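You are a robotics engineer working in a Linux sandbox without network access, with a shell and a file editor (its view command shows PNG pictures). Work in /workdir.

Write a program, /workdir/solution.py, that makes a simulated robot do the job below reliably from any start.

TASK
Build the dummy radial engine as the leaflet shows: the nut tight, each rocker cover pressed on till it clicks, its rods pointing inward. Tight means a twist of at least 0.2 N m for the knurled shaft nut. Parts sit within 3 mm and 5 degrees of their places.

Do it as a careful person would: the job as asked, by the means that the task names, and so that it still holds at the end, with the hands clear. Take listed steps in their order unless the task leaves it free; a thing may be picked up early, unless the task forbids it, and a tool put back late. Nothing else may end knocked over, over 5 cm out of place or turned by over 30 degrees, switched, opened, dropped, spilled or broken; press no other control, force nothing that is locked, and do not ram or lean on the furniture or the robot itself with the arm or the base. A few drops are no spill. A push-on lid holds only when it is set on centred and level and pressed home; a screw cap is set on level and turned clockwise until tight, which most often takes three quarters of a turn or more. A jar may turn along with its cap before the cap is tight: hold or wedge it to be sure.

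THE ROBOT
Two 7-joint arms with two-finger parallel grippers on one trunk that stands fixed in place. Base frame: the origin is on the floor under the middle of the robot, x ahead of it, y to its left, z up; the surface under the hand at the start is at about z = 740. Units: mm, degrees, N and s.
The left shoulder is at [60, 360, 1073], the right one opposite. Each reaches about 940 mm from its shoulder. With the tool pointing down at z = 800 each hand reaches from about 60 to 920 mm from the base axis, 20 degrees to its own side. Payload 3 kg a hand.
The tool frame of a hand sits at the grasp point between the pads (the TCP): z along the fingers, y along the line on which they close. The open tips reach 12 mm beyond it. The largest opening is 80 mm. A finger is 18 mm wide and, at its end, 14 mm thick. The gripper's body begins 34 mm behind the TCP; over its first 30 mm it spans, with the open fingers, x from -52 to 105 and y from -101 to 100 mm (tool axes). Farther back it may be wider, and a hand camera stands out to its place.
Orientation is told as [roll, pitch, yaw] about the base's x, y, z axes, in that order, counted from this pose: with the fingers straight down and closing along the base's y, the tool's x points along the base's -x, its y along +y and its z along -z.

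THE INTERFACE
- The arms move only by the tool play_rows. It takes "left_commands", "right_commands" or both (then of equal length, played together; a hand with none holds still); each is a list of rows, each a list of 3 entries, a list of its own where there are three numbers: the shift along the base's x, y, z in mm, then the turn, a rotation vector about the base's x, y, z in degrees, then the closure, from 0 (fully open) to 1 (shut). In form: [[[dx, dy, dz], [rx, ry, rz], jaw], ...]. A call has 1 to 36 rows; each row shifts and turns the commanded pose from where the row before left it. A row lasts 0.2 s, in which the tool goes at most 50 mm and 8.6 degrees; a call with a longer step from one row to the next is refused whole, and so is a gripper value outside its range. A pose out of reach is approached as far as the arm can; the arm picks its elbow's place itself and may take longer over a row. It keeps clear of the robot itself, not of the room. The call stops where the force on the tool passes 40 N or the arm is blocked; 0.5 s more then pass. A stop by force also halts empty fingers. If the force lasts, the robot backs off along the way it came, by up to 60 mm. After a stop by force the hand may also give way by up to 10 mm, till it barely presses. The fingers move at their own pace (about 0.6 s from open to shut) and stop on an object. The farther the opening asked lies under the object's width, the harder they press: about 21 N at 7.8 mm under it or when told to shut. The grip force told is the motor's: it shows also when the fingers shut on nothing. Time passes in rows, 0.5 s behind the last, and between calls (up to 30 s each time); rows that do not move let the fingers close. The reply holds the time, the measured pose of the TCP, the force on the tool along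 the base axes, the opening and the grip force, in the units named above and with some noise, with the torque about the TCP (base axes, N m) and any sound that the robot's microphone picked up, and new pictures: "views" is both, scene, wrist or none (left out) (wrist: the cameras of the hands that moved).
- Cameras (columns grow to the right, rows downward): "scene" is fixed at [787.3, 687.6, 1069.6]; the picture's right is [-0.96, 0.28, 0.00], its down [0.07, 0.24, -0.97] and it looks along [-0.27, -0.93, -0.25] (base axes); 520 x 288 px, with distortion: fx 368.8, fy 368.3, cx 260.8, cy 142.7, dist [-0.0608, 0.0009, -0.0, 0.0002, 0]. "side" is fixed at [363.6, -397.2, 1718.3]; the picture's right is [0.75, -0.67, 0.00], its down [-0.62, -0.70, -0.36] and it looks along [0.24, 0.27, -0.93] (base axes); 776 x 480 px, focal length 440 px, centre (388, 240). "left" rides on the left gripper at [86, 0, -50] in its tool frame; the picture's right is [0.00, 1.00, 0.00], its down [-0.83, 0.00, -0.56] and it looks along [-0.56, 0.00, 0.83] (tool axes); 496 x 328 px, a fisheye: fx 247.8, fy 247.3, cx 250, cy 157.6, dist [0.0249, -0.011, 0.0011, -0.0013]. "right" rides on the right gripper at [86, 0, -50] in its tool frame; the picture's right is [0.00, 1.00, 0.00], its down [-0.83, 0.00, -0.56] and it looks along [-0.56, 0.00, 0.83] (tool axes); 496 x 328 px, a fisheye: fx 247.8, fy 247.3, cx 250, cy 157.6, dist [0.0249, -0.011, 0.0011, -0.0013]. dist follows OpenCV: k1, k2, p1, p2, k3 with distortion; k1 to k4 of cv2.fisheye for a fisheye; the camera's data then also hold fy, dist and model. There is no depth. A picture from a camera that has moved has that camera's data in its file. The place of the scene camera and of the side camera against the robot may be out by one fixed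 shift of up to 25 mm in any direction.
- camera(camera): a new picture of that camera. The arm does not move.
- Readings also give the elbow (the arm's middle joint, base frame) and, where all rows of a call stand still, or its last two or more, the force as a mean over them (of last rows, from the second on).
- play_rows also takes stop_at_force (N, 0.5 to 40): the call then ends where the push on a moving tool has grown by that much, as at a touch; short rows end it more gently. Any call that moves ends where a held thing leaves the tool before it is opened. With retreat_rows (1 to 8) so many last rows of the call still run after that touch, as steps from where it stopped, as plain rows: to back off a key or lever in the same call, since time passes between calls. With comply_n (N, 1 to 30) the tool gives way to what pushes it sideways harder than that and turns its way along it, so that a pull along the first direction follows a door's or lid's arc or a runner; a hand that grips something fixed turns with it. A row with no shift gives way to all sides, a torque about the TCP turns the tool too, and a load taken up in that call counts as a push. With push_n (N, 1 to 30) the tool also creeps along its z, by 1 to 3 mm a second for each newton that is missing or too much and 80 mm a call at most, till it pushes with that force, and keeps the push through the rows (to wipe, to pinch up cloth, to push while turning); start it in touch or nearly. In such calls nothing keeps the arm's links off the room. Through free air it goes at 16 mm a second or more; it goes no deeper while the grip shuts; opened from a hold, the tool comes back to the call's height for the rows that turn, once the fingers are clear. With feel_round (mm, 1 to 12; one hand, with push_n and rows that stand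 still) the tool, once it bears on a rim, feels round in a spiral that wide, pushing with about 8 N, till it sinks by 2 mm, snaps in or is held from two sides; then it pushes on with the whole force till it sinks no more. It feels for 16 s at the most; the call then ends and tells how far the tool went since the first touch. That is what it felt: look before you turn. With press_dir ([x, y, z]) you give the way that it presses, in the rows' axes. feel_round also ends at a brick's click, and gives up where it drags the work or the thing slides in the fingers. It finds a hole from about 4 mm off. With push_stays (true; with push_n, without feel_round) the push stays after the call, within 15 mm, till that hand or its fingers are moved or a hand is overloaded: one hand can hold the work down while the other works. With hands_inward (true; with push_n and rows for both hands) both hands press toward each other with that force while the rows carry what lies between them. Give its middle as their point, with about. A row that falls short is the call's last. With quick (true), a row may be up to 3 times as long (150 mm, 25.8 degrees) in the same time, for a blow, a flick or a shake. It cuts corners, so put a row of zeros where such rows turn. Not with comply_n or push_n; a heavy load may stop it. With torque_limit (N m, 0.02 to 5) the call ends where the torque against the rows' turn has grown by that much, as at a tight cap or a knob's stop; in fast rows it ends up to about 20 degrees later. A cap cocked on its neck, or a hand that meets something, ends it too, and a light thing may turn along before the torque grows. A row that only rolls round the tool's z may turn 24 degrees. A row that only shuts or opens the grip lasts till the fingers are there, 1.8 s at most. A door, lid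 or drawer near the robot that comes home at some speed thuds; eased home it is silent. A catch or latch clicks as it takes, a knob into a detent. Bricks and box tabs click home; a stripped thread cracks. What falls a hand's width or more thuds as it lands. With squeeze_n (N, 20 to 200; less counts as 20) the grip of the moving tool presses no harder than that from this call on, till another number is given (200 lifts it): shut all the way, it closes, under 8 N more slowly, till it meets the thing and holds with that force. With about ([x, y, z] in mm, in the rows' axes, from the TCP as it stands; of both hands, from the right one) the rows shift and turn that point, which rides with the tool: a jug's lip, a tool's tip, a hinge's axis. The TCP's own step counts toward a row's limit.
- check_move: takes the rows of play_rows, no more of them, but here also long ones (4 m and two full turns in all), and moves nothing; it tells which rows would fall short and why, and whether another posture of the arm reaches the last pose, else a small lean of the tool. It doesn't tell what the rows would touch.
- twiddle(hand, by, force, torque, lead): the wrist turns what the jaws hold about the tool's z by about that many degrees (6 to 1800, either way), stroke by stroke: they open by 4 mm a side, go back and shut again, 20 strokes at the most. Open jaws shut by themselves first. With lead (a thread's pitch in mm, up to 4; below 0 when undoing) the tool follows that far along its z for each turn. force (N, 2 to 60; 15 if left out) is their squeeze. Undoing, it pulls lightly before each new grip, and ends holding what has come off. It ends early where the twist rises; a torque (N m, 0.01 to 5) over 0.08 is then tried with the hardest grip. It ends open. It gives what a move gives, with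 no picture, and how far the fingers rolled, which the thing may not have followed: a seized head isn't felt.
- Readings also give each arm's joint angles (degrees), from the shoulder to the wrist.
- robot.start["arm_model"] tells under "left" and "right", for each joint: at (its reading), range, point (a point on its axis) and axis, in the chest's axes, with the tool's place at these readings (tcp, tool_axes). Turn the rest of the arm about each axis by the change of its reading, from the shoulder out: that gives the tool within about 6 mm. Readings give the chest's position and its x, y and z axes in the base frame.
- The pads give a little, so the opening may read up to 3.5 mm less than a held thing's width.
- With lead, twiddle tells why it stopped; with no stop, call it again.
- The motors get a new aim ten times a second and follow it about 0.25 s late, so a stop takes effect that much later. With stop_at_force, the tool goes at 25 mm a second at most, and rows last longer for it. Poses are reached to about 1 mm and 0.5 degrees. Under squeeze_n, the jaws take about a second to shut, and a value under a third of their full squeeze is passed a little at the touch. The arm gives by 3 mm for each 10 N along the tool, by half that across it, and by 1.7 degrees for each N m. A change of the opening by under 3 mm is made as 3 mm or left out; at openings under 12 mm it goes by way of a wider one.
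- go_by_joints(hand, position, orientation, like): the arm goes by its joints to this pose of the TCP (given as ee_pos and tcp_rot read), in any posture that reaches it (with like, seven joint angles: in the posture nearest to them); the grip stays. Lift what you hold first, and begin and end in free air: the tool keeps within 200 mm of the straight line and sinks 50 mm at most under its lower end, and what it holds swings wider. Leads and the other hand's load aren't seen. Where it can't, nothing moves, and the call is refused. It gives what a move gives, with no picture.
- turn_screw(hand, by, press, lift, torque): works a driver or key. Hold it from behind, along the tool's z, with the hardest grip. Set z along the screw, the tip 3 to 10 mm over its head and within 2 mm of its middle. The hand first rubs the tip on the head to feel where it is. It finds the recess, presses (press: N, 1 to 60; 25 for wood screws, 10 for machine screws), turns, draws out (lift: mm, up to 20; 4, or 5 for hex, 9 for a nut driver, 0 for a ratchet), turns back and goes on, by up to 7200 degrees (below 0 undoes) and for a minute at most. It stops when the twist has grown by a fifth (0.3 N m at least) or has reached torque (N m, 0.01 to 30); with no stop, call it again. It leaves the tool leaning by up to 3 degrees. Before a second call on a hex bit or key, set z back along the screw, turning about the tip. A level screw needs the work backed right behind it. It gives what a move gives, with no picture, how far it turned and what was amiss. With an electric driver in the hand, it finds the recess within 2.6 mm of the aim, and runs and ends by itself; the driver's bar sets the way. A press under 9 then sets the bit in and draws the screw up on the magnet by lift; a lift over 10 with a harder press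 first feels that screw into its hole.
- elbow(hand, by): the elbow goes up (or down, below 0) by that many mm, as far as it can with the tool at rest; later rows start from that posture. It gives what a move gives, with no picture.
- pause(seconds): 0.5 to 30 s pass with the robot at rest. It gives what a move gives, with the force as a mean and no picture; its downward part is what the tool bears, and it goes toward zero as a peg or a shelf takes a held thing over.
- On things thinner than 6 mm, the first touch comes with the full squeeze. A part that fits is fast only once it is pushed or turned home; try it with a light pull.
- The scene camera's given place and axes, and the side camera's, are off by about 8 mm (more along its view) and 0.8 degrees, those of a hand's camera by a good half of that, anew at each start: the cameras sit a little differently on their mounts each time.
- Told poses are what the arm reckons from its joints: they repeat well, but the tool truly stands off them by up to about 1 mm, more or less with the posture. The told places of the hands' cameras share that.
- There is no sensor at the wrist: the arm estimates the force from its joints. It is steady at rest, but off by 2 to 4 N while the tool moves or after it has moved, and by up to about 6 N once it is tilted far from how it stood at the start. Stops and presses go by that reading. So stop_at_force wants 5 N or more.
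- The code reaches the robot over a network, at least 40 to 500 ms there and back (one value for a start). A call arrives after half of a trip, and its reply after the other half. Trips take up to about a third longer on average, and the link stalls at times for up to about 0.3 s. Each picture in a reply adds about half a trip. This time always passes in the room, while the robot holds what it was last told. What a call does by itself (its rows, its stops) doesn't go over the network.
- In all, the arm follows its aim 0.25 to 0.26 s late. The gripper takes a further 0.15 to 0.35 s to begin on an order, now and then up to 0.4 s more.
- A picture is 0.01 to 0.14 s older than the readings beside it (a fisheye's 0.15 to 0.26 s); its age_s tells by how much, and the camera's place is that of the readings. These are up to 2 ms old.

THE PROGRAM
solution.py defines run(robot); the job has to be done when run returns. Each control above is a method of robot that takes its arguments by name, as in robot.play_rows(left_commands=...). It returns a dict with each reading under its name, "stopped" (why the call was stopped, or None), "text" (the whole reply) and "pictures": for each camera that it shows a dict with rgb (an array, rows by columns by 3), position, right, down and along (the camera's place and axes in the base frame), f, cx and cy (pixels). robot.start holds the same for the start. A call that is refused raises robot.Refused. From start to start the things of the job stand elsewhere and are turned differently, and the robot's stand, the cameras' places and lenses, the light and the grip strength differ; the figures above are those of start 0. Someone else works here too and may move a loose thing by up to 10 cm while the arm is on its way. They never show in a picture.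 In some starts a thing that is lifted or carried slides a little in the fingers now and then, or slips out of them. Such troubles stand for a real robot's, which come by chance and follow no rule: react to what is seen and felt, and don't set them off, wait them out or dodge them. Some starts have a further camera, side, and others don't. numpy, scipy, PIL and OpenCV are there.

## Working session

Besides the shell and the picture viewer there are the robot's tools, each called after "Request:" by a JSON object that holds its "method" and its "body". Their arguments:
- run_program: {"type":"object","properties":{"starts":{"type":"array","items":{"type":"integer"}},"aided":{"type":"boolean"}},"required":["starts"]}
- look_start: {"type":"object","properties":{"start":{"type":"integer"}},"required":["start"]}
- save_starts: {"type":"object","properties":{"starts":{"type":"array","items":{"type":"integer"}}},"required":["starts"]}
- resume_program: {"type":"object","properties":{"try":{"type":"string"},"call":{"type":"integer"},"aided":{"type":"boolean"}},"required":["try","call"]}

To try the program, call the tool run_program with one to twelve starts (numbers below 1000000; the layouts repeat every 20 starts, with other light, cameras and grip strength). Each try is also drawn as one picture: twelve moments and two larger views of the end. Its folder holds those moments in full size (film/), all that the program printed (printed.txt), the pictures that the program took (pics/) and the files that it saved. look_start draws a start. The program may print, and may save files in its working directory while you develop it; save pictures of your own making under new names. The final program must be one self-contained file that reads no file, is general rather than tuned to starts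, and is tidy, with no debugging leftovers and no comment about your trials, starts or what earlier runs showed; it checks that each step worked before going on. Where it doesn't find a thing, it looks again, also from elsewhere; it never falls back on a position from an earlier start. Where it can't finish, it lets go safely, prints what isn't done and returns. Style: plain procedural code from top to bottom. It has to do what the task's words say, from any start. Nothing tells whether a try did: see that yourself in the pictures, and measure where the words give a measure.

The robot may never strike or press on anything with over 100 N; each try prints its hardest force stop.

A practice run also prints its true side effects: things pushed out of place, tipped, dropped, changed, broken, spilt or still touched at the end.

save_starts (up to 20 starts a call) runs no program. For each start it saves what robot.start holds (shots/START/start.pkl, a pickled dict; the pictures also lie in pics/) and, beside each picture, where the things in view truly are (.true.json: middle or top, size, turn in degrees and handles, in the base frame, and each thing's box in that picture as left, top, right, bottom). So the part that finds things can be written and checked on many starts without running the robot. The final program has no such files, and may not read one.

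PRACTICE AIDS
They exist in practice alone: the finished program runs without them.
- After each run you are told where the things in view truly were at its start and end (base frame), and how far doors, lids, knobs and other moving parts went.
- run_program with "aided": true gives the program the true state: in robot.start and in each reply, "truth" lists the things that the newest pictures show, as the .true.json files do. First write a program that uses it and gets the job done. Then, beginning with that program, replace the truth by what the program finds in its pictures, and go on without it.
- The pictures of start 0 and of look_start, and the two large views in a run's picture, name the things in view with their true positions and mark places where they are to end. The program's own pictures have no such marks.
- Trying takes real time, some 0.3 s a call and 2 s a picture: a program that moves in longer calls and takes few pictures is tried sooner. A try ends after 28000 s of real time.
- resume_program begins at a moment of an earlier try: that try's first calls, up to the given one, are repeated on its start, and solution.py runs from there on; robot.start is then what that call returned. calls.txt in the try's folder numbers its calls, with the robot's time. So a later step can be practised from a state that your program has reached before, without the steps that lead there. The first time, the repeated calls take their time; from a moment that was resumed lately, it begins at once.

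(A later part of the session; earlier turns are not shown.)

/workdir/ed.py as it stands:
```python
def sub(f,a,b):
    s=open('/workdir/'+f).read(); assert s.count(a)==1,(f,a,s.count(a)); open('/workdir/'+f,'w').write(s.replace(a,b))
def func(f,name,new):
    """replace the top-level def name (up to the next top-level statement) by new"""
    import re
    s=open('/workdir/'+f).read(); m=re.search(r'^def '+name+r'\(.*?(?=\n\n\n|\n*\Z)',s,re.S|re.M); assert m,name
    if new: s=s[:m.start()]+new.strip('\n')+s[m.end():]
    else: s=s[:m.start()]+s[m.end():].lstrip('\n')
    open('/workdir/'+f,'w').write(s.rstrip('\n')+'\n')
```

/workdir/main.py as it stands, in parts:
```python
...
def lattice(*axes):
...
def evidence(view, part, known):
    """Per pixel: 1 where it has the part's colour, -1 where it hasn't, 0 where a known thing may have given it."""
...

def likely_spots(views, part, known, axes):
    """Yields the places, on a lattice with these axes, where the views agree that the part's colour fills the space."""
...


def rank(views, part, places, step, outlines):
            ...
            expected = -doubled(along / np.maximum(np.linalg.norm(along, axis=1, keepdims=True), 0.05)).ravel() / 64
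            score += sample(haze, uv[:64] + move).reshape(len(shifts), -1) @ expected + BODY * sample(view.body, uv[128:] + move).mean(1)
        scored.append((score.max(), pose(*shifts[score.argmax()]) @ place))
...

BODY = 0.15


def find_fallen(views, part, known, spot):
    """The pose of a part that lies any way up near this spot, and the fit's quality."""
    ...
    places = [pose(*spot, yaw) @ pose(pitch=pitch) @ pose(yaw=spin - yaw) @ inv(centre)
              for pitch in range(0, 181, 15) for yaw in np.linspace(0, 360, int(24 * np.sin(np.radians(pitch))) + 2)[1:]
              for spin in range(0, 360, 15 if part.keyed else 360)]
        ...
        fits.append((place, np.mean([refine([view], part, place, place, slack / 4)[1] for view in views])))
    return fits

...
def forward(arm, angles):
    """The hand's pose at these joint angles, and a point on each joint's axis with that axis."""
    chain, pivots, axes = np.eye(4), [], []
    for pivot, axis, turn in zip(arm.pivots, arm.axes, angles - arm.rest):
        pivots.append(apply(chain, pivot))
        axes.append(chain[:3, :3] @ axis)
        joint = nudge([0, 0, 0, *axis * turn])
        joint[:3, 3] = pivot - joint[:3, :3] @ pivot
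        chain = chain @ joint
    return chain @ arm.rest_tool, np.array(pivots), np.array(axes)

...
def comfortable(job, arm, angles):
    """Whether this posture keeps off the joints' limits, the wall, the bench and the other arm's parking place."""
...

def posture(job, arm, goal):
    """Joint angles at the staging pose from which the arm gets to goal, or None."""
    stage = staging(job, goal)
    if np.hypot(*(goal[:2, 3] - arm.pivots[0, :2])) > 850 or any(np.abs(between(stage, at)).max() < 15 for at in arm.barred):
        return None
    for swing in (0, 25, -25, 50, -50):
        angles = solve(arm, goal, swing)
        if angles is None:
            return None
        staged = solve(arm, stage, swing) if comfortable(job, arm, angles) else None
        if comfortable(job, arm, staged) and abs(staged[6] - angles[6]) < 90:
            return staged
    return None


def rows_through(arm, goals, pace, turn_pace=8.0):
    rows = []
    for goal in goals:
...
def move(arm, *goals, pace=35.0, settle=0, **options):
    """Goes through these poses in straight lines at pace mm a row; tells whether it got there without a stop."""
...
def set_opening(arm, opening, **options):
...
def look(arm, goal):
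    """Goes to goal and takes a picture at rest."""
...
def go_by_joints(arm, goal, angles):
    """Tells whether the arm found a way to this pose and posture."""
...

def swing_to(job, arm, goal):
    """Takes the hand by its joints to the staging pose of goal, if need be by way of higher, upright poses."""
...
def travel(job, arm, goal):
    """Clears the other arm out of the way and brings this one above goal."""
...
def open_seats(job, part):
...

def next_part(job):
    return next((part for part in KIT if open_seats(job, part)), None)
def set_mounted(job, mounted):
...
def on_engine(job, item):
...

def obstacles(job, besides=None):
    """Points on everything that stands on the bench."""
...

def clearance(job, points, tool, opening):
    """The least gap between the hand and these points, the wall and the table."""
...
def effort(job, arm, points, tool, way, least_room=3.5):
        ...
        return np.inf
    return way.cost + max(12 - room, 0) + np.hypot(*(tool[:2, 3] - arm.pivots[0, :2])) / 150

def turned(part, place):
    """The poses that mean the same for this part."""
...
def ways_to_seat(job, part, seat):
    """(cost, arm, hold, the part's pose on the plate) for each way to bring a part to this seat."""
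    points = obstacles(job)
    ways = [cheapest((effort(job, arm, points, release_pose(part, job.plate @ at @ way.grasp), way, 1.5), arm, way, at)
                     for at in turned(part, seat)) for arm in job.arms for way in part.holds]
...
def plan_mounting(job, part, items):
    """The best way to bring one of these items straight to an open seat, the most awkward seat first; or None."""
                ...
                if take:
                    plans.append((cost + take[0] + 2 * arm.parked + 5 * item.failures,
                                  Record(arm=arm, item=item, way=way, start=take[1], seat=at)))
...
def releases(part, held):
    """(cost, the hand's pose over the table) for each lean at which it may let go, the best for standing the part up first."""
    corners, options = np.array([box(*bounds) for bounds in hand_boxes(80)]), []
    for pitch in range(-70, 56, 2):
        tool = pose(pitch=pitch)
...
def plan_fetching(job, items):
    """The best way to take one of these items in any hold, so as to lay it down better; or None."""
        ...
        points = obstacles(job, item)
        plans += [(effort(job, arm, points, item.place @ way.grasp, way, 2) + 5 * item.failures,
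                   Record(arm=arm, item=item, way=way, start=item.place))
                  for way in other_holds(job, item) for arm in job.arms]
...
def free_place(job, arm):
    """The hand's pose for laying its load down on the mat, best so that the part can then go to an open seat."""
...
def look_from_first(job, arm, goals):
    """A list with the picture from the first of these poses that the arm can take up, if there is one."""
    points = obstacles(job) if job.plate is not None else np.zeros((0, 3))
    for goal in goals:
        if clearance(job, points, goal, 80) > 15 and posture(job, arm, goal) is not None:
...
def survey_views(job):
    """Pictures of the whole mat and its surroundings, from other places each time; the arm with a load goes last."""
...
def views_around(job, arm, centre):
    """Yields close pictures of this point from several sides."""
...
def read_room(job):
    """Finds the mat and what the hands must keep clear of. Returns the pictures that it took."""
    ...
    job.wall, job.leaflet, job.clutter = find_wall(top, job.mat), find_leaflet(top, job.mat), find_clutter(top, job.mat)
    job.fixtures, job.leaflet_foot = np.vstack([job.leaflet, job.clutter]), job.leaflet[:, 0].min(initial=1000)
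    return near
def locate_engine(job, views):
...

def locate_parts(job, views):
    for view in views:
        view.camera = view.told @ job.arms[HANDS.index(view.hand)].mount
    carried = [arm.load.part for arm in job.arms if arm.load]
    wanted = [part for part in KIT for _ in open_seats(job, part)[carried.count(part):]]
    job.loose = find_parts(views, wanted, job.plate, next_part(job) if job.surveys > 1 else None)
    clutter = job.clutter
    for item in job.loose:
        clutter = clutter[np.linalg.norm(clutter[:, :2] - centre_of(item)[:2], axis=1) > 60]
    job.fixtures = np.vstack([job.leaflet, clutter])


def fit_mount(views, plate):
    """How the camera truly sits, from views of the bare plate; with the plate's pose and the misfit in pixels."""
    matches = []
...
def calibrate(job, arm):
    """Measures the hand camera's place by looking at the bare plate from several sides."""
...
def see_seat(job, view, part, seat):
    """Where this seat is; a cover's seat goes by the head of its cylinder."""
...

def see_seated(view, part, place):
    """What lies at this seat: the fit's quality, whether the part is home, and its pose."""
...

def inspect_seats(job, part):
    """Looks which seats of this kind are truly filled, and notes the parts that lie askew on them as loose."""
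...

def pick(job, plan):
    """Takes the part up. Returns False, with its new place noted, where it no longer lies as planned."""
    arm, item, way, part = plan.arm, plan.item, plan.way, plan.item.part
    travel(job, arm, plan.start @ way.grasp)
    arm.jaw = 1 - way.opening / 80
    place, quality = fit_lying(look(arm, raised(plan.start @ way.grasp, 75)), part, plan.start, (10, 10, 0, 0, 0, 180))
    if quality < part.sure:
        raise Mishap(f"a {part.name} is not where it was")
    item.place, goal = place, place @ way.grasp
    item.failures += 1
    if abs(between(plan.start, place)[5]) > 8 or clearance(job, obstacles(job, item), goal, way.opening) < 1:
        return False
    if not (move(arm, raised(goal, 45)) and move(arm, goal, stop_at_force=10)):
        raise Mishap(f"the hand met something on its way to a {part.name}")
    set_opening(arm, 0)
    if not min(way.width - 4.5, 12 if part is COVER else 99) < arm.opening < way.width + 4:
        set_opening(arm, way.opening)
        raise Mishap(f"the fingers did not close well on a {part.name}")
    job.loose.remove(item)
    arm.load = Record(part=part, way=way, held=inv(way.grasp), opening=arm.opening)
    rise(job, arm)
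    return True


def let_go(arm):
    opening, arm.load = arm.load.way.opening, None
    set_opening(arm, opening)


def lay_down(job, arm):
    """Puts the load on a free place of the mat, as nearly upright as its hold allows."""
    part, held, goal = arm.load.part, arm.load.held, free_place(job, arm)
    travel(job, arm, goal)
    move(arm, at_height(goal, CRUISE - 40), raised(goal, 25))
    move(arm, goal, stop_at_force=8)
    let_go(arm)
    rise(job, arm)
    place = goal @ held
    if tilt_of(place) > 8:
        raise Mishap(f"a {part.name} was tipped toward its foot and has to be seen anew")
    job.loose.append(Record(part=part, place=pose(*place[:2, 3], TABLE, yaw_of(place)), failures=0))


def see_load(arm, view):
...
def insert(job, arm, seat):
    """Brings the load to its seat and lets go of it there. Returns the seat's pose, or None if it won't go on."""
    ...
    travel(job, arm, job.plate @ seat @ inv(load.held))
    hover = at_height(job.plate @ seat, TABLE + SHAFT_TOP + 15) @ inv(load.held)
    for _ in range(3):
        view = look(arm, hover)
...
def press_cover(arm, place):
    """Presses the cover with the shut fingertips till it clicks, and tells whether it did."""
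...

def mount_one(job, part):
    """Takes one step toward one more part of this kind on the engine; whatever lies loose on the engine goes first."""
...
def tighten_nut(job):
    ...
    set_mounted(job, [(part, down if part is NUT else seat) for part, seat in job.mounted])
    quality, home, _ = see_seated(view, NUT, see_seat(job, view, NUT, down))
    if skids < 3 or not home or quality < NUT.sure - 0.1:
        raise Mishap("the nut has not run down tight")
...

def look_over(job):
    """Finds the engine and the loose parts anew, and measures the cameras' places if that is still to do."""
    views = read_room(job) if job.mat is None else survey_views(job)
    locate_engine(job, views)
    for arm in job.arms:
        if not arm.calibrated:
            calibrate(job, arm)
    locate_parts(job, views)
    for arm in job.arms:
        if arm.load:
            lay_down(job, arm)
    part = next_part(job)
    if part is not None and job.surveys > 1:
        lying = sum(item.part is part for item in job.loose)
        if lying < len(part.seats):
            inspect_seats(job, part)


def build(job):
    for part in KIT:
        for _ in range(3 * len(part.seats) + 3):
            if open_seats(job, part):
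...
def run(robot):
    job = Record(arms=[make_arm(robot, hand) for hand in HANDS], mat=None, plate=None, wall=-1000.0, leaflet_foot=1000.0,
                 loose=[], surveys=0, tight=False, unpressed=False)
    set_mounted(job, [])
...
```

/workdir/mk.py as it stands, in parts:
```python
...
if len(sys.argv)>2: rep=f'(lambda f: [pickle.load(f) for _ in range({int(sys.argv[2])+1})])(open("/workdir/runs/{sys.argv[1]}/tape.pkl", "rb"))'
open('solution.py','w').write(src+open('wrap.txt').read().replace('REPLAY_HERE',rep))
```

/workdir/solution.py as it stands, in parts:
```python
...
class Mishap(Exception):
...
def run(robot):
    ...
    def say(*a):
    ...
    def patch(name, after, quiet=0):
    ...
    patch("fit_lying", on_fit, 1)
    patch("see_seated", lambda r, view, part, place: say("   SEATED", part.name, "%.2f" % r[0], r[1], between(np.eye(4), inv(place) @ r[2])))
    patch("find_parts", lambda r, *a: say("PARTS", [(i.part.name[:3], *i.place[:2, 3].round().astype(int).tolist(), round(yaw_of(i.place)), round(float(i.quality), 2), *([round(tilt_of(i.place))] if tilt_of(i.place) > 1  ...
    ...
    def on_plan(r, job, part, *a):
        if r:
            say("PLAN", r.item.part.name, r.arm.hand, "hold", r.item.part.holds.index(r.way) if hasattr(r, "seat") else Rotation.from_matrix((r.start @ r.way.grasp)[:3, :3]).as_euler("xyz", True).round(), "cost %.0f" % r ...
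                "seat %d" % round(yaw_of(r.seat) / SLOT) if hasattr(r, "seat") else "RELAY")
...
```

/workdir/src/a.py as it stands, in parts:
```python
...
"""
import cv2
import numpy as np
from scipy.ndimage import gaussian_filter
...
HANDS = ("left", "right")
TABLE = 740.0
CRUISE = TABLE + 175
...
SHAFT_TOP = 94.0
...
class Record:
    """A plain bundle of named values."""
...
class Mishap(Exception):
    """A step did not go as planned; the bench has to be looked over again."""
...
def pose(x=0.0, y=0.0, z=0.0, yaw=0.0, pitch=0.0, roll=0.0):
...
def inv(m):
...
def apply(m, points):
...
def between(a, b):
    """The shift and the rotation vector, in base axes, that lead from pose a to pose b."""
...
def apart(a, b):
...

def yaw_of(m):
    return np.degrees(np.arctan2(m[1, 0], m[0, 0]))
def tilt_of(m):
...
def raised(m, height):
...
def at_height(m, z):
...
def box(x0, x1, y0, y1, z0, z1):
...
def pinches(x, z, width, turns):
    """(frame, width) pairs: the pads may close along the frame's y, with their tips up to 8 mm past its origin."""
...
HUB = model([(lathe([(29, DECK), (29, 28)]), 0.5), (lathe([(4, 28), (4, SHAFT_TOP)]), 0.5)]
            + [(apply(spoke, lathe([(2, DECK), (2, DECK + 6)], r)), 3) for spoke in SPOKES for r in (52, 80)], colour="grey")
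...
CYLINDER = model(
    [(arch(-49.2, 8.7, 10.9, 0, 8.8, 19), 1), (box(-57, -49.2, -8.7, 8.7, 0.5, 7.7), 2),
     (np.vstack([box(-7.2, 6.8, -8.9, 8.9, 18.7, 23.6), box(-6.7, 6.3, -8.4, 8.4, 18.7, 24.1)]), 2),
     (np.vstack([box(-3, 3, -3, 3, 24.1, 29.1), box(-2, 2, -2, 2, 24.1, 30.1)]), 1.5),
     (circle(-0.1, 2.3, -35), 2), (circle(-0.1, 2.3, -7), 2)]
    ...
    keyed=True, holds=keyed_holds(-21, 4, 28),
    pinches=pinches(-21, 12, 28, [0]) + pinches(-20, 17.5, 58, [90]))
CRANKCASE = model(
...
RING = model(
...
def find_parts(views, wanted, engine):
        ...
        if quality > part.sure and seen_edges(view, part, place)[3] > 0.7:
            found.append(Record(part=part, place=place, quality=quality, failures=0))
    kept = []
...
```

View /workdir/v/m1.png

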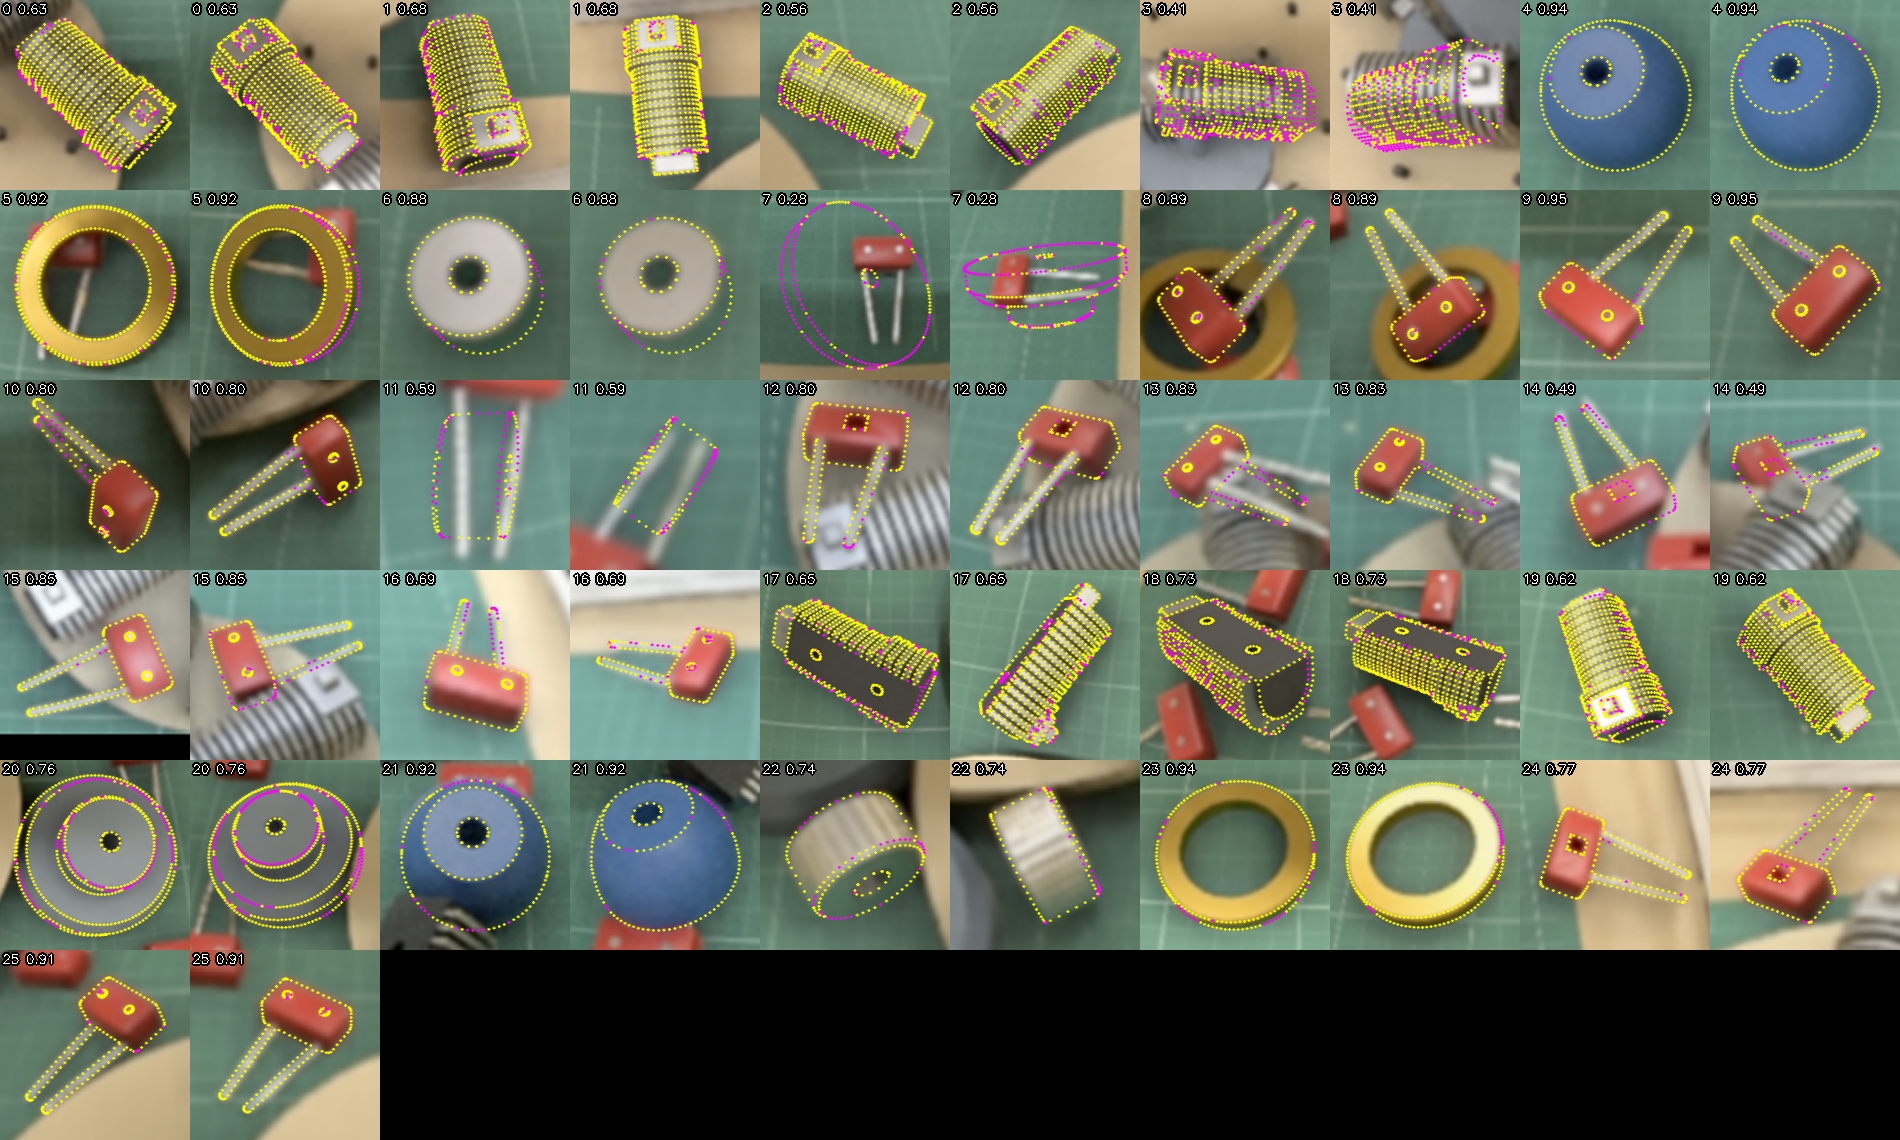

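```bash
cd /workdir; export OMP_NUM_THREADS=1 OPENBLAS_NUM_THREADS=1
python3 - <<'E'
from ed import *
A,A2,B,C,D,E_,F=['src/%s.py'%n for n in ('a','a2','b','c','d','e','f')]
# perception
func(A2,'likely_spots','''
def likely_spots(views, part, known, corners, step):
    """Yields the places in this box where the views agree that the part's colour fills the space, the surest first."""
    axes = [np.arange(low, high, step) for low, high in zip(*corners)]
    points, votes, total, count = lattice(*axes), 0.0, 1e-9, 0.0
    for view in views:
        uv, weight = project(view, points), np.maximum(np.linalg.norm(points - view.camera[:3, 3], axis=1), 180) ** -2
        seen = sample(view.free, uv)
        votes, total, count = votes + weight * sample(evidence(view, part, known), uv), total + weight * seen, count + seen
    solid = np.clip(votes / total - 0.1, 0, 1) * (count > 1.5)
    score = gaussian_filter(solid.reshape([len(axis) for axis in axes]), 7 / step, mode="constant").ravel()
    score *= np.exp((TABLE - points[:, 2]) / 80)
    radius = np.linalg.norm(part.core - part.core.mean(0), axis=1).max() + 8
    while score.max() > 0.05:
        spot = peak = points[score.argmax()]
        for _ in range(5):
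            spot = np.average(points, axis=0, weights=solid ** 2 * (np.linalg.norm(points - spot, axis=1) < radius) + 1e-12)
        score[np.linalg.norm(points[:, None] - [spot, peak], axis=2).min(1) < radius] = 0
        yield spot
''')
sub(A2,"BODY * sample","0.15 * sample")
sub(A2,"BODY = 0.15\n\n\n","")
sub(A2,"for pitch in range(0, 181, 15) for yaw","for pitch in range(0, 91 if part in (RING, NUT) else 181, 15)\n              for yaw")
sub(A2,"    return fits","    return max(fits, key=lambda found: found[1])")
sub(A,"pinches=pinches(-21, 12, 28, [0]) + pinches(-20, 17.5, 58, [90]))","pinches=pinches(-21, 12, 28, [0]) + pinches(-20, 17.5, 58, [90]) + pinches(-24.2, 6, 65.7, [90]))")
# arm
func(B,'solve','''
def solve(arm, goal, guess):
    """The joint angles for this pose near the guessed ones, with the third joint left as it is; or None."""
    angles, free = np.array(guess, float), [0, 1, 3, 4, 5, 6]
    for _ in range(14):
        tool, pivots, axes = forward(arm, angles)
        error = between(tool, goal)
        if np.abs(error).max() < 0.5:
            return angles
        rates = np.hstack([np.radians(np.cross(axes, tool[:3, 3] - pivots)), axes])[free].T
        step = np.linalg.lstsq(rates, error, rcond=None)[0]
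        angles[free] += step * min(1, 35 / np.abs(step).max())
    return None
''')
func(B,'staging','''
def staging(job, goal, height=CRUISE):
    """The pose above goal, at least this high, at which a swing by the joints begins or ends."""
    x, y, z = goal[:3, 3]
    if z < CRUISE:
        x = min(max(x, 420), job.leaflet_foot - 25)
    return pose(x, max(y, job.wall + 140), max(z, height)) @ pose(*-goal[:3, 3]) @ goal
''')
func(B,'posture','''
def posture(job, arm, goal):
    """Joint angles at the staging pose from which the arm gets to goal, or None."""
    stage, reach = staging(job, goal), goal[:2, 3] - arm.pivots[0, :2]
    if np.hypot(*reach) > 850 or any(alike(stage, barred, 15) for barred in arm.barred):
        return None
    heading = -arm.side * np.degrees(np.arctan2(reach[1], reach[0]))
    wrist = (heading + arm.side * np.degrees(np.arctan2(-goal[0, 1], goal[1, 1])) + 225) % 360 - 225
    for swing in (0, 25, -25, 50, -50):
        angles = solve(arm, goal, [heading - swing, 20, swing, 125, 0, 35, wrist])
        if angles is None:
            return None
        staged = solve(arm, stage, angles) if comfortable(job, arm, angles) else None
        if comfortable(job, arm, staged):
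            return staged
    return None
''')
sub(A,"def yaw_of(m):",'''def alike(a, b, tolerance):
    return np.abs(between(a, b)).max() < tolerance


def yaw_of(m):''')
func(B,'rise','')
func(B,'swing_to','''
def swing_height(job, arm, goal, angles):
    """The least height at which the hand swings clear of everything; a load is carried low, so as not to fall far."""
    points, boxes = obstacles(job), hand_boxes(80)
    if arm.load:
        load = apply(arm.load.held, arm.load.part.cloud)
        boxes = np.vstack([hand_boxes(arm.opening), np.c_[load.min(0), load.max(0)].ravel()])
    for height in np.arange(TABLE + 60 if arm.load else CRUISE, CRUISE + 60, 10):
        start, stage = staging(job, arm.aim, height), staging(job, goal, height)
        first, last = solve(arm, start, arm.angles), solve(arm, stage, angles)
        if first is not None and last is not None:
            tools = [forward(arm, between_them)[0] for between_them in np.linspace(first, last, 40)]
            for end, above in ((arm.aim, start), (goal, stage)):
                tools += np.linspace(above, at_height(end, above[2, 3]), 5).tolist() if apart(end, above) > 1 else []
            if all(apply(tool, corners_of(boxes))[..., 2].min() > TABLE + 42 and gap(points, tool, boxes) > 12
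                   for tool in np.array(tools)):
                return height
    return CRUISE + 60


def swing_to(job, arm, goal):
    """Takes the hand up and by its joints to a staging pose of goal, if need be by way of higher, upright poses."""
    angles = posture(job, arm, goal)
    if angles is None:
        raise Mishap(f"the {arm.hand} arm does not reach a place")
    height = swing_height(job, arm, goal, angles)
    start, stage = staging(job, arm.aim, height), staging(job, goal, height)
    if apart(arm.aim, start) > 1 and not move(arm, at_height(arm.aim, start[2, 3]), start):
        raise Mishap(f"the {arm.hand} arm was stopped on its way up")
    if not go_by_joints(arm, stage, angles):
        for end, like in ((start, arm.angles), (stage, angles)):
            go_by_joints(arm, pose(*end[:2, 3], max(end[2, 3], CRUISE) + 50, yaw_of(end)), like)
        if not go_by_joints(arm, stage, angles):
            arm.barred.append(staging(job, goal))
            raise Mishap(f"the {arm.hand} arm found no way")
''')
# clearance helpers move before the arm section
func(C,'obstacles','')
func(C,'clearance','')
s=open(B).read()
open(B,'w').write('''# Keeping clear

def obstacles(job, besides=None):
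    """Points on everything that is known to stand on the bench."""
    things = [(item.part, item.place) for item in job.loose if item is not besides]
    things += [] if job.plate is None else [(job.engine, job.plate)]
    return np.vstack([job.leaflet, job.clutter] + [apply(place, thing.cloud) for thing, place in things])


def corners_of(boxes):
    return np.array([box(*bounds) for bounds in boxes])


def gap(points, tool, boxes):
    """The least distance between these points and these boxes, which ride with the hand."""
    near = apply(inv(tool), points[np.abs(points - apply(tool, (0, 0, 100)))[:, :2].max(1) < 180])[:, None]
    return np.linalg.norm(np.maximum(np.maximum(boxes[:, ::2] - near, near - boxes[:, 1::2]), 0), axis=-1).min(initial=50)


def clearance(job, points, tool, opening):
    """The least gap between the hand and these points, the wall and the table."""
    boxes = hand_boxes(opening)
    corners = apply(tool, corners_of(boxes))
    return min(gap(points, tool, boxes), corners[..., 1].min() - job.wall, corners[2:, :, 2].min() - TABLE)


'''+s)
sub(C,"corners, options = np.array([box(*bounds) for bounds in hand_boxes(80)]), []","corners, options = corners_of(hand_boxes(80)), []")
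sub(C,"range(-70, 56, 2)","range(-70, 87, 2)")
sub(C,"    return way.cost + max(12 - room, 0) + np.hypot(*(tool[:2, 3] - arm.pivots[0, :2])) / 150",
"    failed = sum(alike(tool, grasp, 8) for grasp in job.failed_grasps)\n    return way.cost + max(12 - room, 0) + np.hypot(*(tool[:2, 3] - arm.pivots[0, :2])) / 150 + 20 * failed")
sub(C," + 2 * arm.parked + 5 * item.failures,"," + 2 * arm.parked,")
sub(C,"way, 2) + 5 * item.failures,\n                   Record(","way, 2), Record(")
sub(C,"def next_part(job):",'''def missing(job, part):
    """How many parts of this kind are neither mounted nor known to lie anywhere."""
    return len(open_seats(job, part)) - sum(item.part is part for item in job.loose)


def next_part(job):''')
sub(A,"quality=quality, failures=0)","quality=quality)")
# looking
sub(D,"    points = obstacles(job) if job.plate is not None else np.zeros((0, 3))\n","    points = obstacles(job)\n")
sub(D,"    job.fixtures, job.leaflet_foot = np.vstack([job.leaflet, job.clutter]), job.leaflet[:, 0].min(initial=1000)","    job.leaflet_foot = job.leaflet[:, 0].min(initial=1000)")
func(D,'locate_parts','''
def locate_parts(job, views):
    """Notes the loose parts that stand where they were known to; returns the others, which want a closer look."""
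    for view in views:
        view.camera = view.told @ job.arms[HANDS.index(view.hand)].mount
    carried = [arm.load.part for arm in job.arms if arm.load]
    found = find_parts(views, [part for part in KIT for _ in open_seats(job, part)[carried.count(part):]], job.plate)
    job.loose = [item for item in found if not job.begun or any(
        other.part is item.part and any(alike(place, other.place, 8) for place in turned(item.part, item.place))
        for other in job.loose)]
    for item in found:
        job.clutter = job.clutter[np.linalg.norm(job.clutter[:, :2] - centre_of(item)[:2], axis=1) > 60]
    return [item for item in found if item not in job.loose]
''')
func(D,'see_seated','''
def is_home(part, seat, place):
    """Whether a part at this place sits on this seat; a cover may still want pressing and the nut may be run down."""
    error = between(np.eye(4), inv(seat) @ place)
    return (np.hypot(*error[:2]) < 3 and -9 < error[2] < (5.5 if part is COVER else 3)
            and tilt_of(place) < 6 and abs(error[5]) * part.keyed < 6)


def see_seated(view, part, seat):
    """The part's pose if this view shows it home on this seat, else None."""
    home, quality = fit(view, part, seat, (1.5, 1.5, 0, 0, 0, 1.5), (1, 1, 0.5, 0.3, 0.3, 1))
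    span = (4, 4, 4, 0, 8, 6) if part.keyed else (2, 2, 8, 0, 0, 0)
    astray, better = fit(view, part, raised(seat, span[2]), span, (3, 3, 4, 4, 4, 4))
    if better > quality + 0.08:
        home, quality = astray, better
    return home if quality > part.sure + 0.05 * (part is CYLINDER) and is_home(part, seat, home) else None
''')
func(D,'inspect_seats','''
def close_views(job, spot):
    """Pictures of this spot from several sides, by the arm that is nearer, or by both if that gives too few."""
    views = []
    for arm in sorted(job.arms, key=lambda arm: np.linalg.norm(spot - arm.pivots[0]) + 100 * arm.parked):
        if len(views) < 4:
            views += views_around(job, arm, spot - (0, 0, 8))
    return views


def clearest(views, spot, count):
    around = spot + box(-20, 20, -20, 20, 0, 0)
    return sorted(views, key=lambda view: np.linalg.norm(view.camera[:3, 3] - spot)
                  / (sample(view.free, project(view, around)).mean() + 0.01))[:count]


def inspect_seats(job, part):
    """Strikes those parts of this kind off the mounted ones that are no longer home. Returns its pictures."""
    views, kept = close_views(job, job.plate[:3, 3] + (0, 0, 40)), []
    for view in views:
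        view.plate = fit(view, job.engine, job.plate, (7, 7, 0, 0, 0, 6), (3, 3, 1, 0.15, 0.15, 4))[0]
    for other, seat in job.mounted:
        near = clearest(views, apply(job.plate @ seat, other.middle), 3)
        if other is not part or sum(see_seated(view, part, view.plate @ seat) is not None for view in near) >= 2:
            kept.append((other, seat))
    set_mounted(job, kept)
    return views


def known_pieces(job, part):
    """Sets of points whose hulls cover the known things that may show this part's colour."""
    things = [(HUB, job.plate)] + [(other, job.plate @ seat) for other, seat in job.mounted]
    things += [(item.part, item.place) for item in job.loose]
    fixtures = np.vstack([job.leaflet, job.clutter])[::7, None] + box(-8, 8, -30, 30, -48, 8)
    return list(np.maximum(fixtures, (0, -np.inf, TABLE))) + [
        apply(place, other.point[other.owner == piece]) for other, place in things
        if part.colour in (other.colour, "grey") for piece in np.unique(other.owner)]


def seek(job, part, spot):
    """Looks closely for a part that lies any way up near this spot and notes it. Tells whether it is there."""
    views, known = close_views(job, spot), known_pieces(job, part)
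    if len(views) < 2:
        return False
    spot = next(likely_spots(views, part, known, [(*spot[:2] - 45, TABLE + 2), (*spot[:2] + 45, spot[2] + 35)], 3), spot)
    place, quality = find_fallen(clearest(views, spot, 4), part, known, spot)
    if quality < part.sure + 0.1:
        spot = apply(place, part.core.mean(0))
        place, quality = max((place, quality), find_fallen(clearest(views, spot, 4), part, known, spot), key=lambda t: t[1])
    item = Record(part=part, place=place)
    taken = [centre_of(other) for other in job.loose] + [
        apply(job.plate @ seat, other.middle) for other, seat in job.mounted if other is part]
    if quality < part.sure or any(np.linalg.norm(centre_of(item) - centre) < 8 for centre in taken):
        return False
    seats = [seat for seat in open_seats(job, part) if is_home(part, job.plate @ seat, place)]
    if seats:
        set_mounted(job, job.mounted + [(part, seats[0])])
        job.unpressed = job.unpressed or part is COVER
    else:
        if tilt_of(place) < 5 and abs(place[2, 3] - TABLE) < 2.5:
            item.place = pose(*place[:2, 3], TABLE, yaw_of(place))
        job.loose.append(item)
    return True


def hunt(job, part, views, leads):
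    """Seeks the missing parts of this kind at these spots, and then wherever the pictures show their colour."""
    bench = [(job.mat[0, 0] - 30, job.wall, TABLE + 2), (*job.mat[1] + (170, 230), TABLE + 95)]
    tried = []
    while missing(job, part) and len(tried) < len(leads) + 4:
        spots = chain(leads, likely_spots(views, part, known_pieces(job, part), bench, 5))
        spot = next((spot for spot in spots if all(np.linalg.norm(spot - other) > 25 for other in tried)), None)
        if spot is None:
            return
        tried.append(spot)
        seek(job, part, spot)
''')
sub(A,"import cv2\n","from itertools import chain\n\nimport cv2\n")
sub(B,"    chain, pivots, axes = np.eye(4), [], []","    link, pivots, axes = np.eye(4), [], []")
s=open(B).read().replace("apply(chain, pivot)","apply(link, pivot)").replace("chain[:3, :3] @ axis","link[:3, :3] @ axis").replace("chain = chain @ joint","link = link @ joint").replace("return chain @ arm","return link @ arm"); open(B,'w').write(s)
# handling
func(E_,'pick','''
def pick(job, plan):
    """Closes the fingers on the part. Returns False, with its new place noted, where it no longer lies as planned."""
    arm, item, way, part = plan.arm, plan.item, plan.way, plan.item.part
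    standing, goal = tilt_of(plan.start) < 0.1, plan.start @ way.grasp
    travel(job, arm, goal)
    arm.jaw = 1 - way.opening / 80
    job.failed_grasps.append(goal)
    place, quality = fit_lying(look(arm, raised(goal, 75)), part, plan.start,
                               (10, 10, 0, 0, 0, 180) if standing else (3, 3, 0, 0, 0, 4))
    if quality < part.sure - 0.2 * (not standing):
        raise Mishap(f"a {part.name} is not where it was")
    item.place, goal = place, place @ way.grasp
    if abs(between(plan.start, place)[5]) > 8 or clearance(job, obstacles(job, item), goal, way.opening) < 1:
        return False
    job.begun = True
    job.loose.remove(item)
    if not (move(arm, raised(goal, 45)) and move(arm, goal, pace=4, stop_at_force=10)):
        raise Mishap(f"the hand met something on its way to a {part.name}")
    set_opening(arm, 0)
    if not min(way.width - 4.5, 12 if part is COVER else 99) < arm.opening < way.width + 4:
        set_opening(arm, way.opening)
        raise Mishap(f"the fingers did not close well on a {part.name}")
    job.failed_grasps.pop()
    arm.load = Record(part=part, way=way, held=inv(way.grasp), opening=arm.opening)
    return True
''')
func(E_,'lay_down','''
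def lay_down(job, arm):
    """Puts the load on a free place of the mat, as nearly upright as its hold allows."""
    part, held, goal = arm.load.part, arm.load.held, free_place(job, arm)
    travel(job, arm, goal)
    move(arm, at_height(goal, arm.aim[2, 3]), raised(goal, min(20, arm.aim[2, 3] - goal[2, 3])))
    move(arm, goal, pace=4, stop_at_force=8)
    let_go(arm)
    place = goal @ held
    if tilt_of(place) < 8:
        job.loose.append(Record(part=part, place=pose(*place[:2, 3], TABLE, yaw_of(place))))
    elif not seek(job, part, np.r_[apply(place, part.middle)[:2], TABLE + 12]):
        raise Mishap(f"a {part.name} is not where it was tipped")
''')
sub(E_,"    hover = at_height(job.plate @ seat, TABLE + SHAFT_TOP + 15) @ inv(load.held)\n",
"    hover = raised(job.plate @ seat @ inv(load.held), part.entry + 18)\n    hover = at_height(hover, max(hover[2, 3], arm.aim[2, 3]))\n")
func(E_,'mount_one','''
def plan_step(job, part):
    """The next thing to take: what lies loose on the engine, else a part of this kind, else what lies in its way."""
    items = [item for item in job.loose if on_engine(job, item)] or [item for item in job.loose if item.part is part]
    neighbours = [other for other in job.loose if other not in items
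                  and any(np.linalg.norm(centre_of(other) - centre_of(item)) < 80 for item in items)]
    plan = plan_mounting(job, part, items) or plan_fetching(job, items) or plan_fetching(job, neighbours)
    if not plan:
        raise Mishap(f"no {part.name} can be taken")
    return plan


def mount_one(job, part):
    """Takes one step toward one more part of this kind on the engine."""
    plan = plan_step(job, part)
    if not pick(job, plan):
        return
    arm, clicks = plan.arm, plan.arm.clicks
    seat = None if plan.seat is None else insert(job, arm, plan.seat)
    if seat is None:
        lay_down(job, arm)
        return
    seen = see_seated(look(arm, raised(arm.tool, 45)), part, seat)
    if seen is not None:
        set_mounted(job, job.mounted + [(part, plan.seat)])
        if part is COVER and arm.clicks == clicks and not press_cover(arm, seen):
            job.unpressed = True
    elif not seek(job, part, apply(seat, part.core.mean(0))):
        raise Mishap(f"the {part.name} is not on its seat")
''')
sub(C,"Record(arm=arm, item=item, way=way, start=item.place))","Record(arm=arm, item=item, way=way, start=item.place, seat=None))")
sub(E_,'''    quality, home, _ = see_seated(view, NUT, see_seat(job, view, NUT, down))
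    if skids < 3 or not home or quality < NUT.sure - 0.1:''','''    if skids < 3 or see_seated(view, NUT, see_seat(job, view, NUT, down)) is None:''')
func(F,'look_over','''
def look_over(job):
    """Finds the engine and the loose parts anew, and measures the cameras' places if that is still to do."""
    views = read_room(job) if job.mat is None else survey_views(job)
    locate_engine(job, views)
    for arm in job.arms:
        if not arm.calibrated:
            calibrate(job, arm)
    doubtful = locate_parts(job, views)
    for arm in job.arms:
        if arm.load:
            lay_down(job, arm)
    if job.begun and any(missing(job, part) for part in KIT):
        views += inspect_seats(job, next_part(job))
    for part in KIT:
        hunt(job, part, views, [centre_of(item) for item in doubtful if item.part is part])
''')
sub(F,"loose=[], surveys=0, tight=False, unpressed=False)","leaflet=np.zeros((0, 3)), clutter=np.zeros((0, 3)), loose=[], failed_grasps=[], surveys=0, begun=False,\n                 tight=False, unpressed=False)")
sub(F,"range(3 * len(part.seats) + 3)","range(3 * len(part.seats) + 5)")
W='wrap.txt'
sub(W,'''say("   SEATED", part.name, "%.2f" % r[0], r[1], between(np.eye(4), inv(place) @ r[2])))''','''say("   SEATED", part.name, r if r is None else between(np.eye(4), inv(place) @ r)))
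    patch("find_fallen", lambda r, views, part, known, spot: (say("FALLEN", part.name, "q %.2f" % r[1], "spot", spot, "at", apply(r[0], part.core.mean(0)), Rotation.from_matrix(r[0][:3, :3]).as_euler("xyz", True).round(), "tilt %.0f" % tilt_of(r[0])), offline and robot.fits.append((state["n"], views[0], part, r[0], r[1], views[0].free))))
    patch("seek", lambda r, job, part, spot: say("SEEK", part.name, spot, r))
    patch("swing_height", lambda r, job, arm, *a: arm.load and say("   carry", r - TABLE))
    patch("free_place", lambda r, job, arm: say("FREE", r[:3, 3], Rotation.from_matrix(r[:3, :3]).as_euler("xyz", True).round(), "tilt %.0f" % tilt_of(r @ arm.load.held), "fall %.0f" % (apply(r @ arm.load.held, arm.load.part.cloud)[:, 2].min() - TABLE)))''')
s=open(W).read().replace('hasattr(r, "seat")','r.seat is not None'); open(W,'w').write(s)
E
python3 -c "import off"; grep -n "fixtures\|failures\|rise(" src/*.py
```

```text
src/d.py:182:    fixtures = np.vstack([job.leaflet, job.clutter])[::7, None] + box(-8, 8, -30, 30, -48, 8)
src/d.py:183:    return list(np.maximum(fixtures, (0, -np.inf, TABLE))) + [
```

```bash
cd /workdir; ls; wc -l src/*.py; cat mk.py; cat ed.py; cat off.py
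```

```text
__pycache__
allfits.pkl
ba.py
cal19.pkl
cal4.pkl
cal6.pkl
coll.py
coll2.py
collect.txt
cylP.pkl
cylviews.pkl
dev.py
drops.py
ed.py
fallen.pkl
geo.py
jobs.pkl
lib.py
main.py
meas.py
mk.py
mont.py
nut.pkl
off.py
ph.py
pics
rp.py
runs
shape.py
shots
shp.py
solution.py
src
src_019
src_021
start0
summ.py
t.py
t2.py
t3.py
t4.py
t5.py
t6.py
tf.py
tmp1.py
tplan.py
v
vis.py
wrap.txt
  550 src/a.py
   80 src/a2.py
  221 src/b.py
  144 src/c.py
  224 src/d.py
  197 src/e.py
   70 src/f.py
 1486 total
"""mk.py [run_dir N] : dev solution (optionally replaying a tape up to call N); mk.py final: the plain program."""
import sys,off
src=open('main.py').read()
if sys.argv[1:]==['final']: open('solution.py','w').write(src); sys.exit()
rep='[]'
if sys.argv[1:] and sys.argv[1].endswith('.txt'): src+='\n\n'+open(sys.argv.pop(1)).read()
if len(sys.argv)>2: rep=f'(lambda f: [pickle.load(f) for _ in range({int(sys.argv[2])+1})])(open("/workdir/runs/{sys.argv[1]}/tape.pkl", "rb"))'
open('solution.py','w').write(src+open('wrap.txt').read().replace('REPLAY_HERE',rep))
def sub(f,a,b):
    s=open('/workdir/'+f).read(); assert s.count(a)==1,(f,a,s.count(a)); open('/workdir/'+f,'w').write(s.replace(a,b))
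def func(f,name,new):
    """replace the top-level def name (up to the next top-level statement) by new"""
    import re
    s=open('/workdir/'+f).read(); m=re.search(r'^def '+name+r'\(.*?(?=\n\n\n|\n*\Z)',s,re.S|re.M); assert m,name
    if new: s=s[:m.start()]+new.strip('\n')+s[m.end():]
    else: s=s[:m.start()]+s[m.end():].lstrip('\n')
    open('/workdir/'+f,'w').write(s.rstrip('\n')+'\n')
import sys,pickle,glob,time,numpy as np,cv2,importlib.util,os
src=''.join(open(f).read()+'\n\n' for f in sorted(glob.glob('/workdir/src/*.py')))
open('/workdir/main.py','w').write(src.rstrip()+'\n')
import main
from main import *
np.set_printoptions(linewidth=200,suppress=True,precision=2)
def toview(p,mount=np.eye(4)):
    r=p['rpy']; return make_view(p,p['cam'],pose(*p['ee'],r[2],r[1],r[0]),p['opening'],mount)
def survey_set(s):
    P=pickle.load(open(glob.glob(f'/workdir/runs/00[67]_start{s}/pics.pkl')[0],'rb'))
    tr=[p for p in P if p['truth']][-1]['truth']
    return [toview(p) for p in P if p['tag']=='first'],[toview(p) for p in P if p['tag']=='survey'],[p for p in P if p['truth']][0]['truth']
def rgb(view): return np.clip(view.soft-25,0,255)[:,:,::-1].astype(np.uint8)
def draw(view,part,place,size=300,half=None,text=''):
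    pts,n,w,_=seen_edges(view,part,place); uv=project(view,apply(place,pts))
    if len(uv)<2: return np.zeros((size,size,3),np.uint8)
    c=(uv.max(0)+uv.min(0))/2; h=half or (uv.max(0)-uv.min(0)).max()/2+8; s=size/2/h
    M=np.array([[-s,0,size/2+s*c[0]],[0,-s,size/2+s*c[1]]])
    im=cv2.warpAffine((255*(rgb(view)/255.)**0.7).astype(np.uint8),M,(size,size),flags=cv2.INTER_CUBIC)
    off,st=edge_offsets(view,uv,n,1.5)
    for q,o,t in zip(uv@M[:,:2].T+M[:,2],off,st):
        cv2.circle(im,(int(q[0]*8),int(q[1]*8)),6,(0,255,255) if t>0 and abs(o)<.9 else (255,0,255),-1,cv2.LINE_AA,3)
    if text: cv2.putText(im,text,(2,13),0,0.42,(0,0,0),3); cv2.putText(im,text,(2,13),0,0.42,(255,255,255),1)
    return im
def sheet(ims,out,cols=5):
    ims=list(ims)
    while len(ims)%cols: ims.append(np.zeros_like(ims[0]))
    cv2.imwrite(out,np.vstack([np.hstack(ims[i:i+cols]) for i in range(0,len(ims),cols)]))
def topimg(top):
    g=top[...,2]; return np.nan_to_num(np.clip(np.exp(np.dstack([g-top[...,1],g,g+top[...,0]])),0,255)).astype(np.uint8)
def cell(p): return int((p[1]+750)/CELL),int((p[0]-150)/CELL)
```

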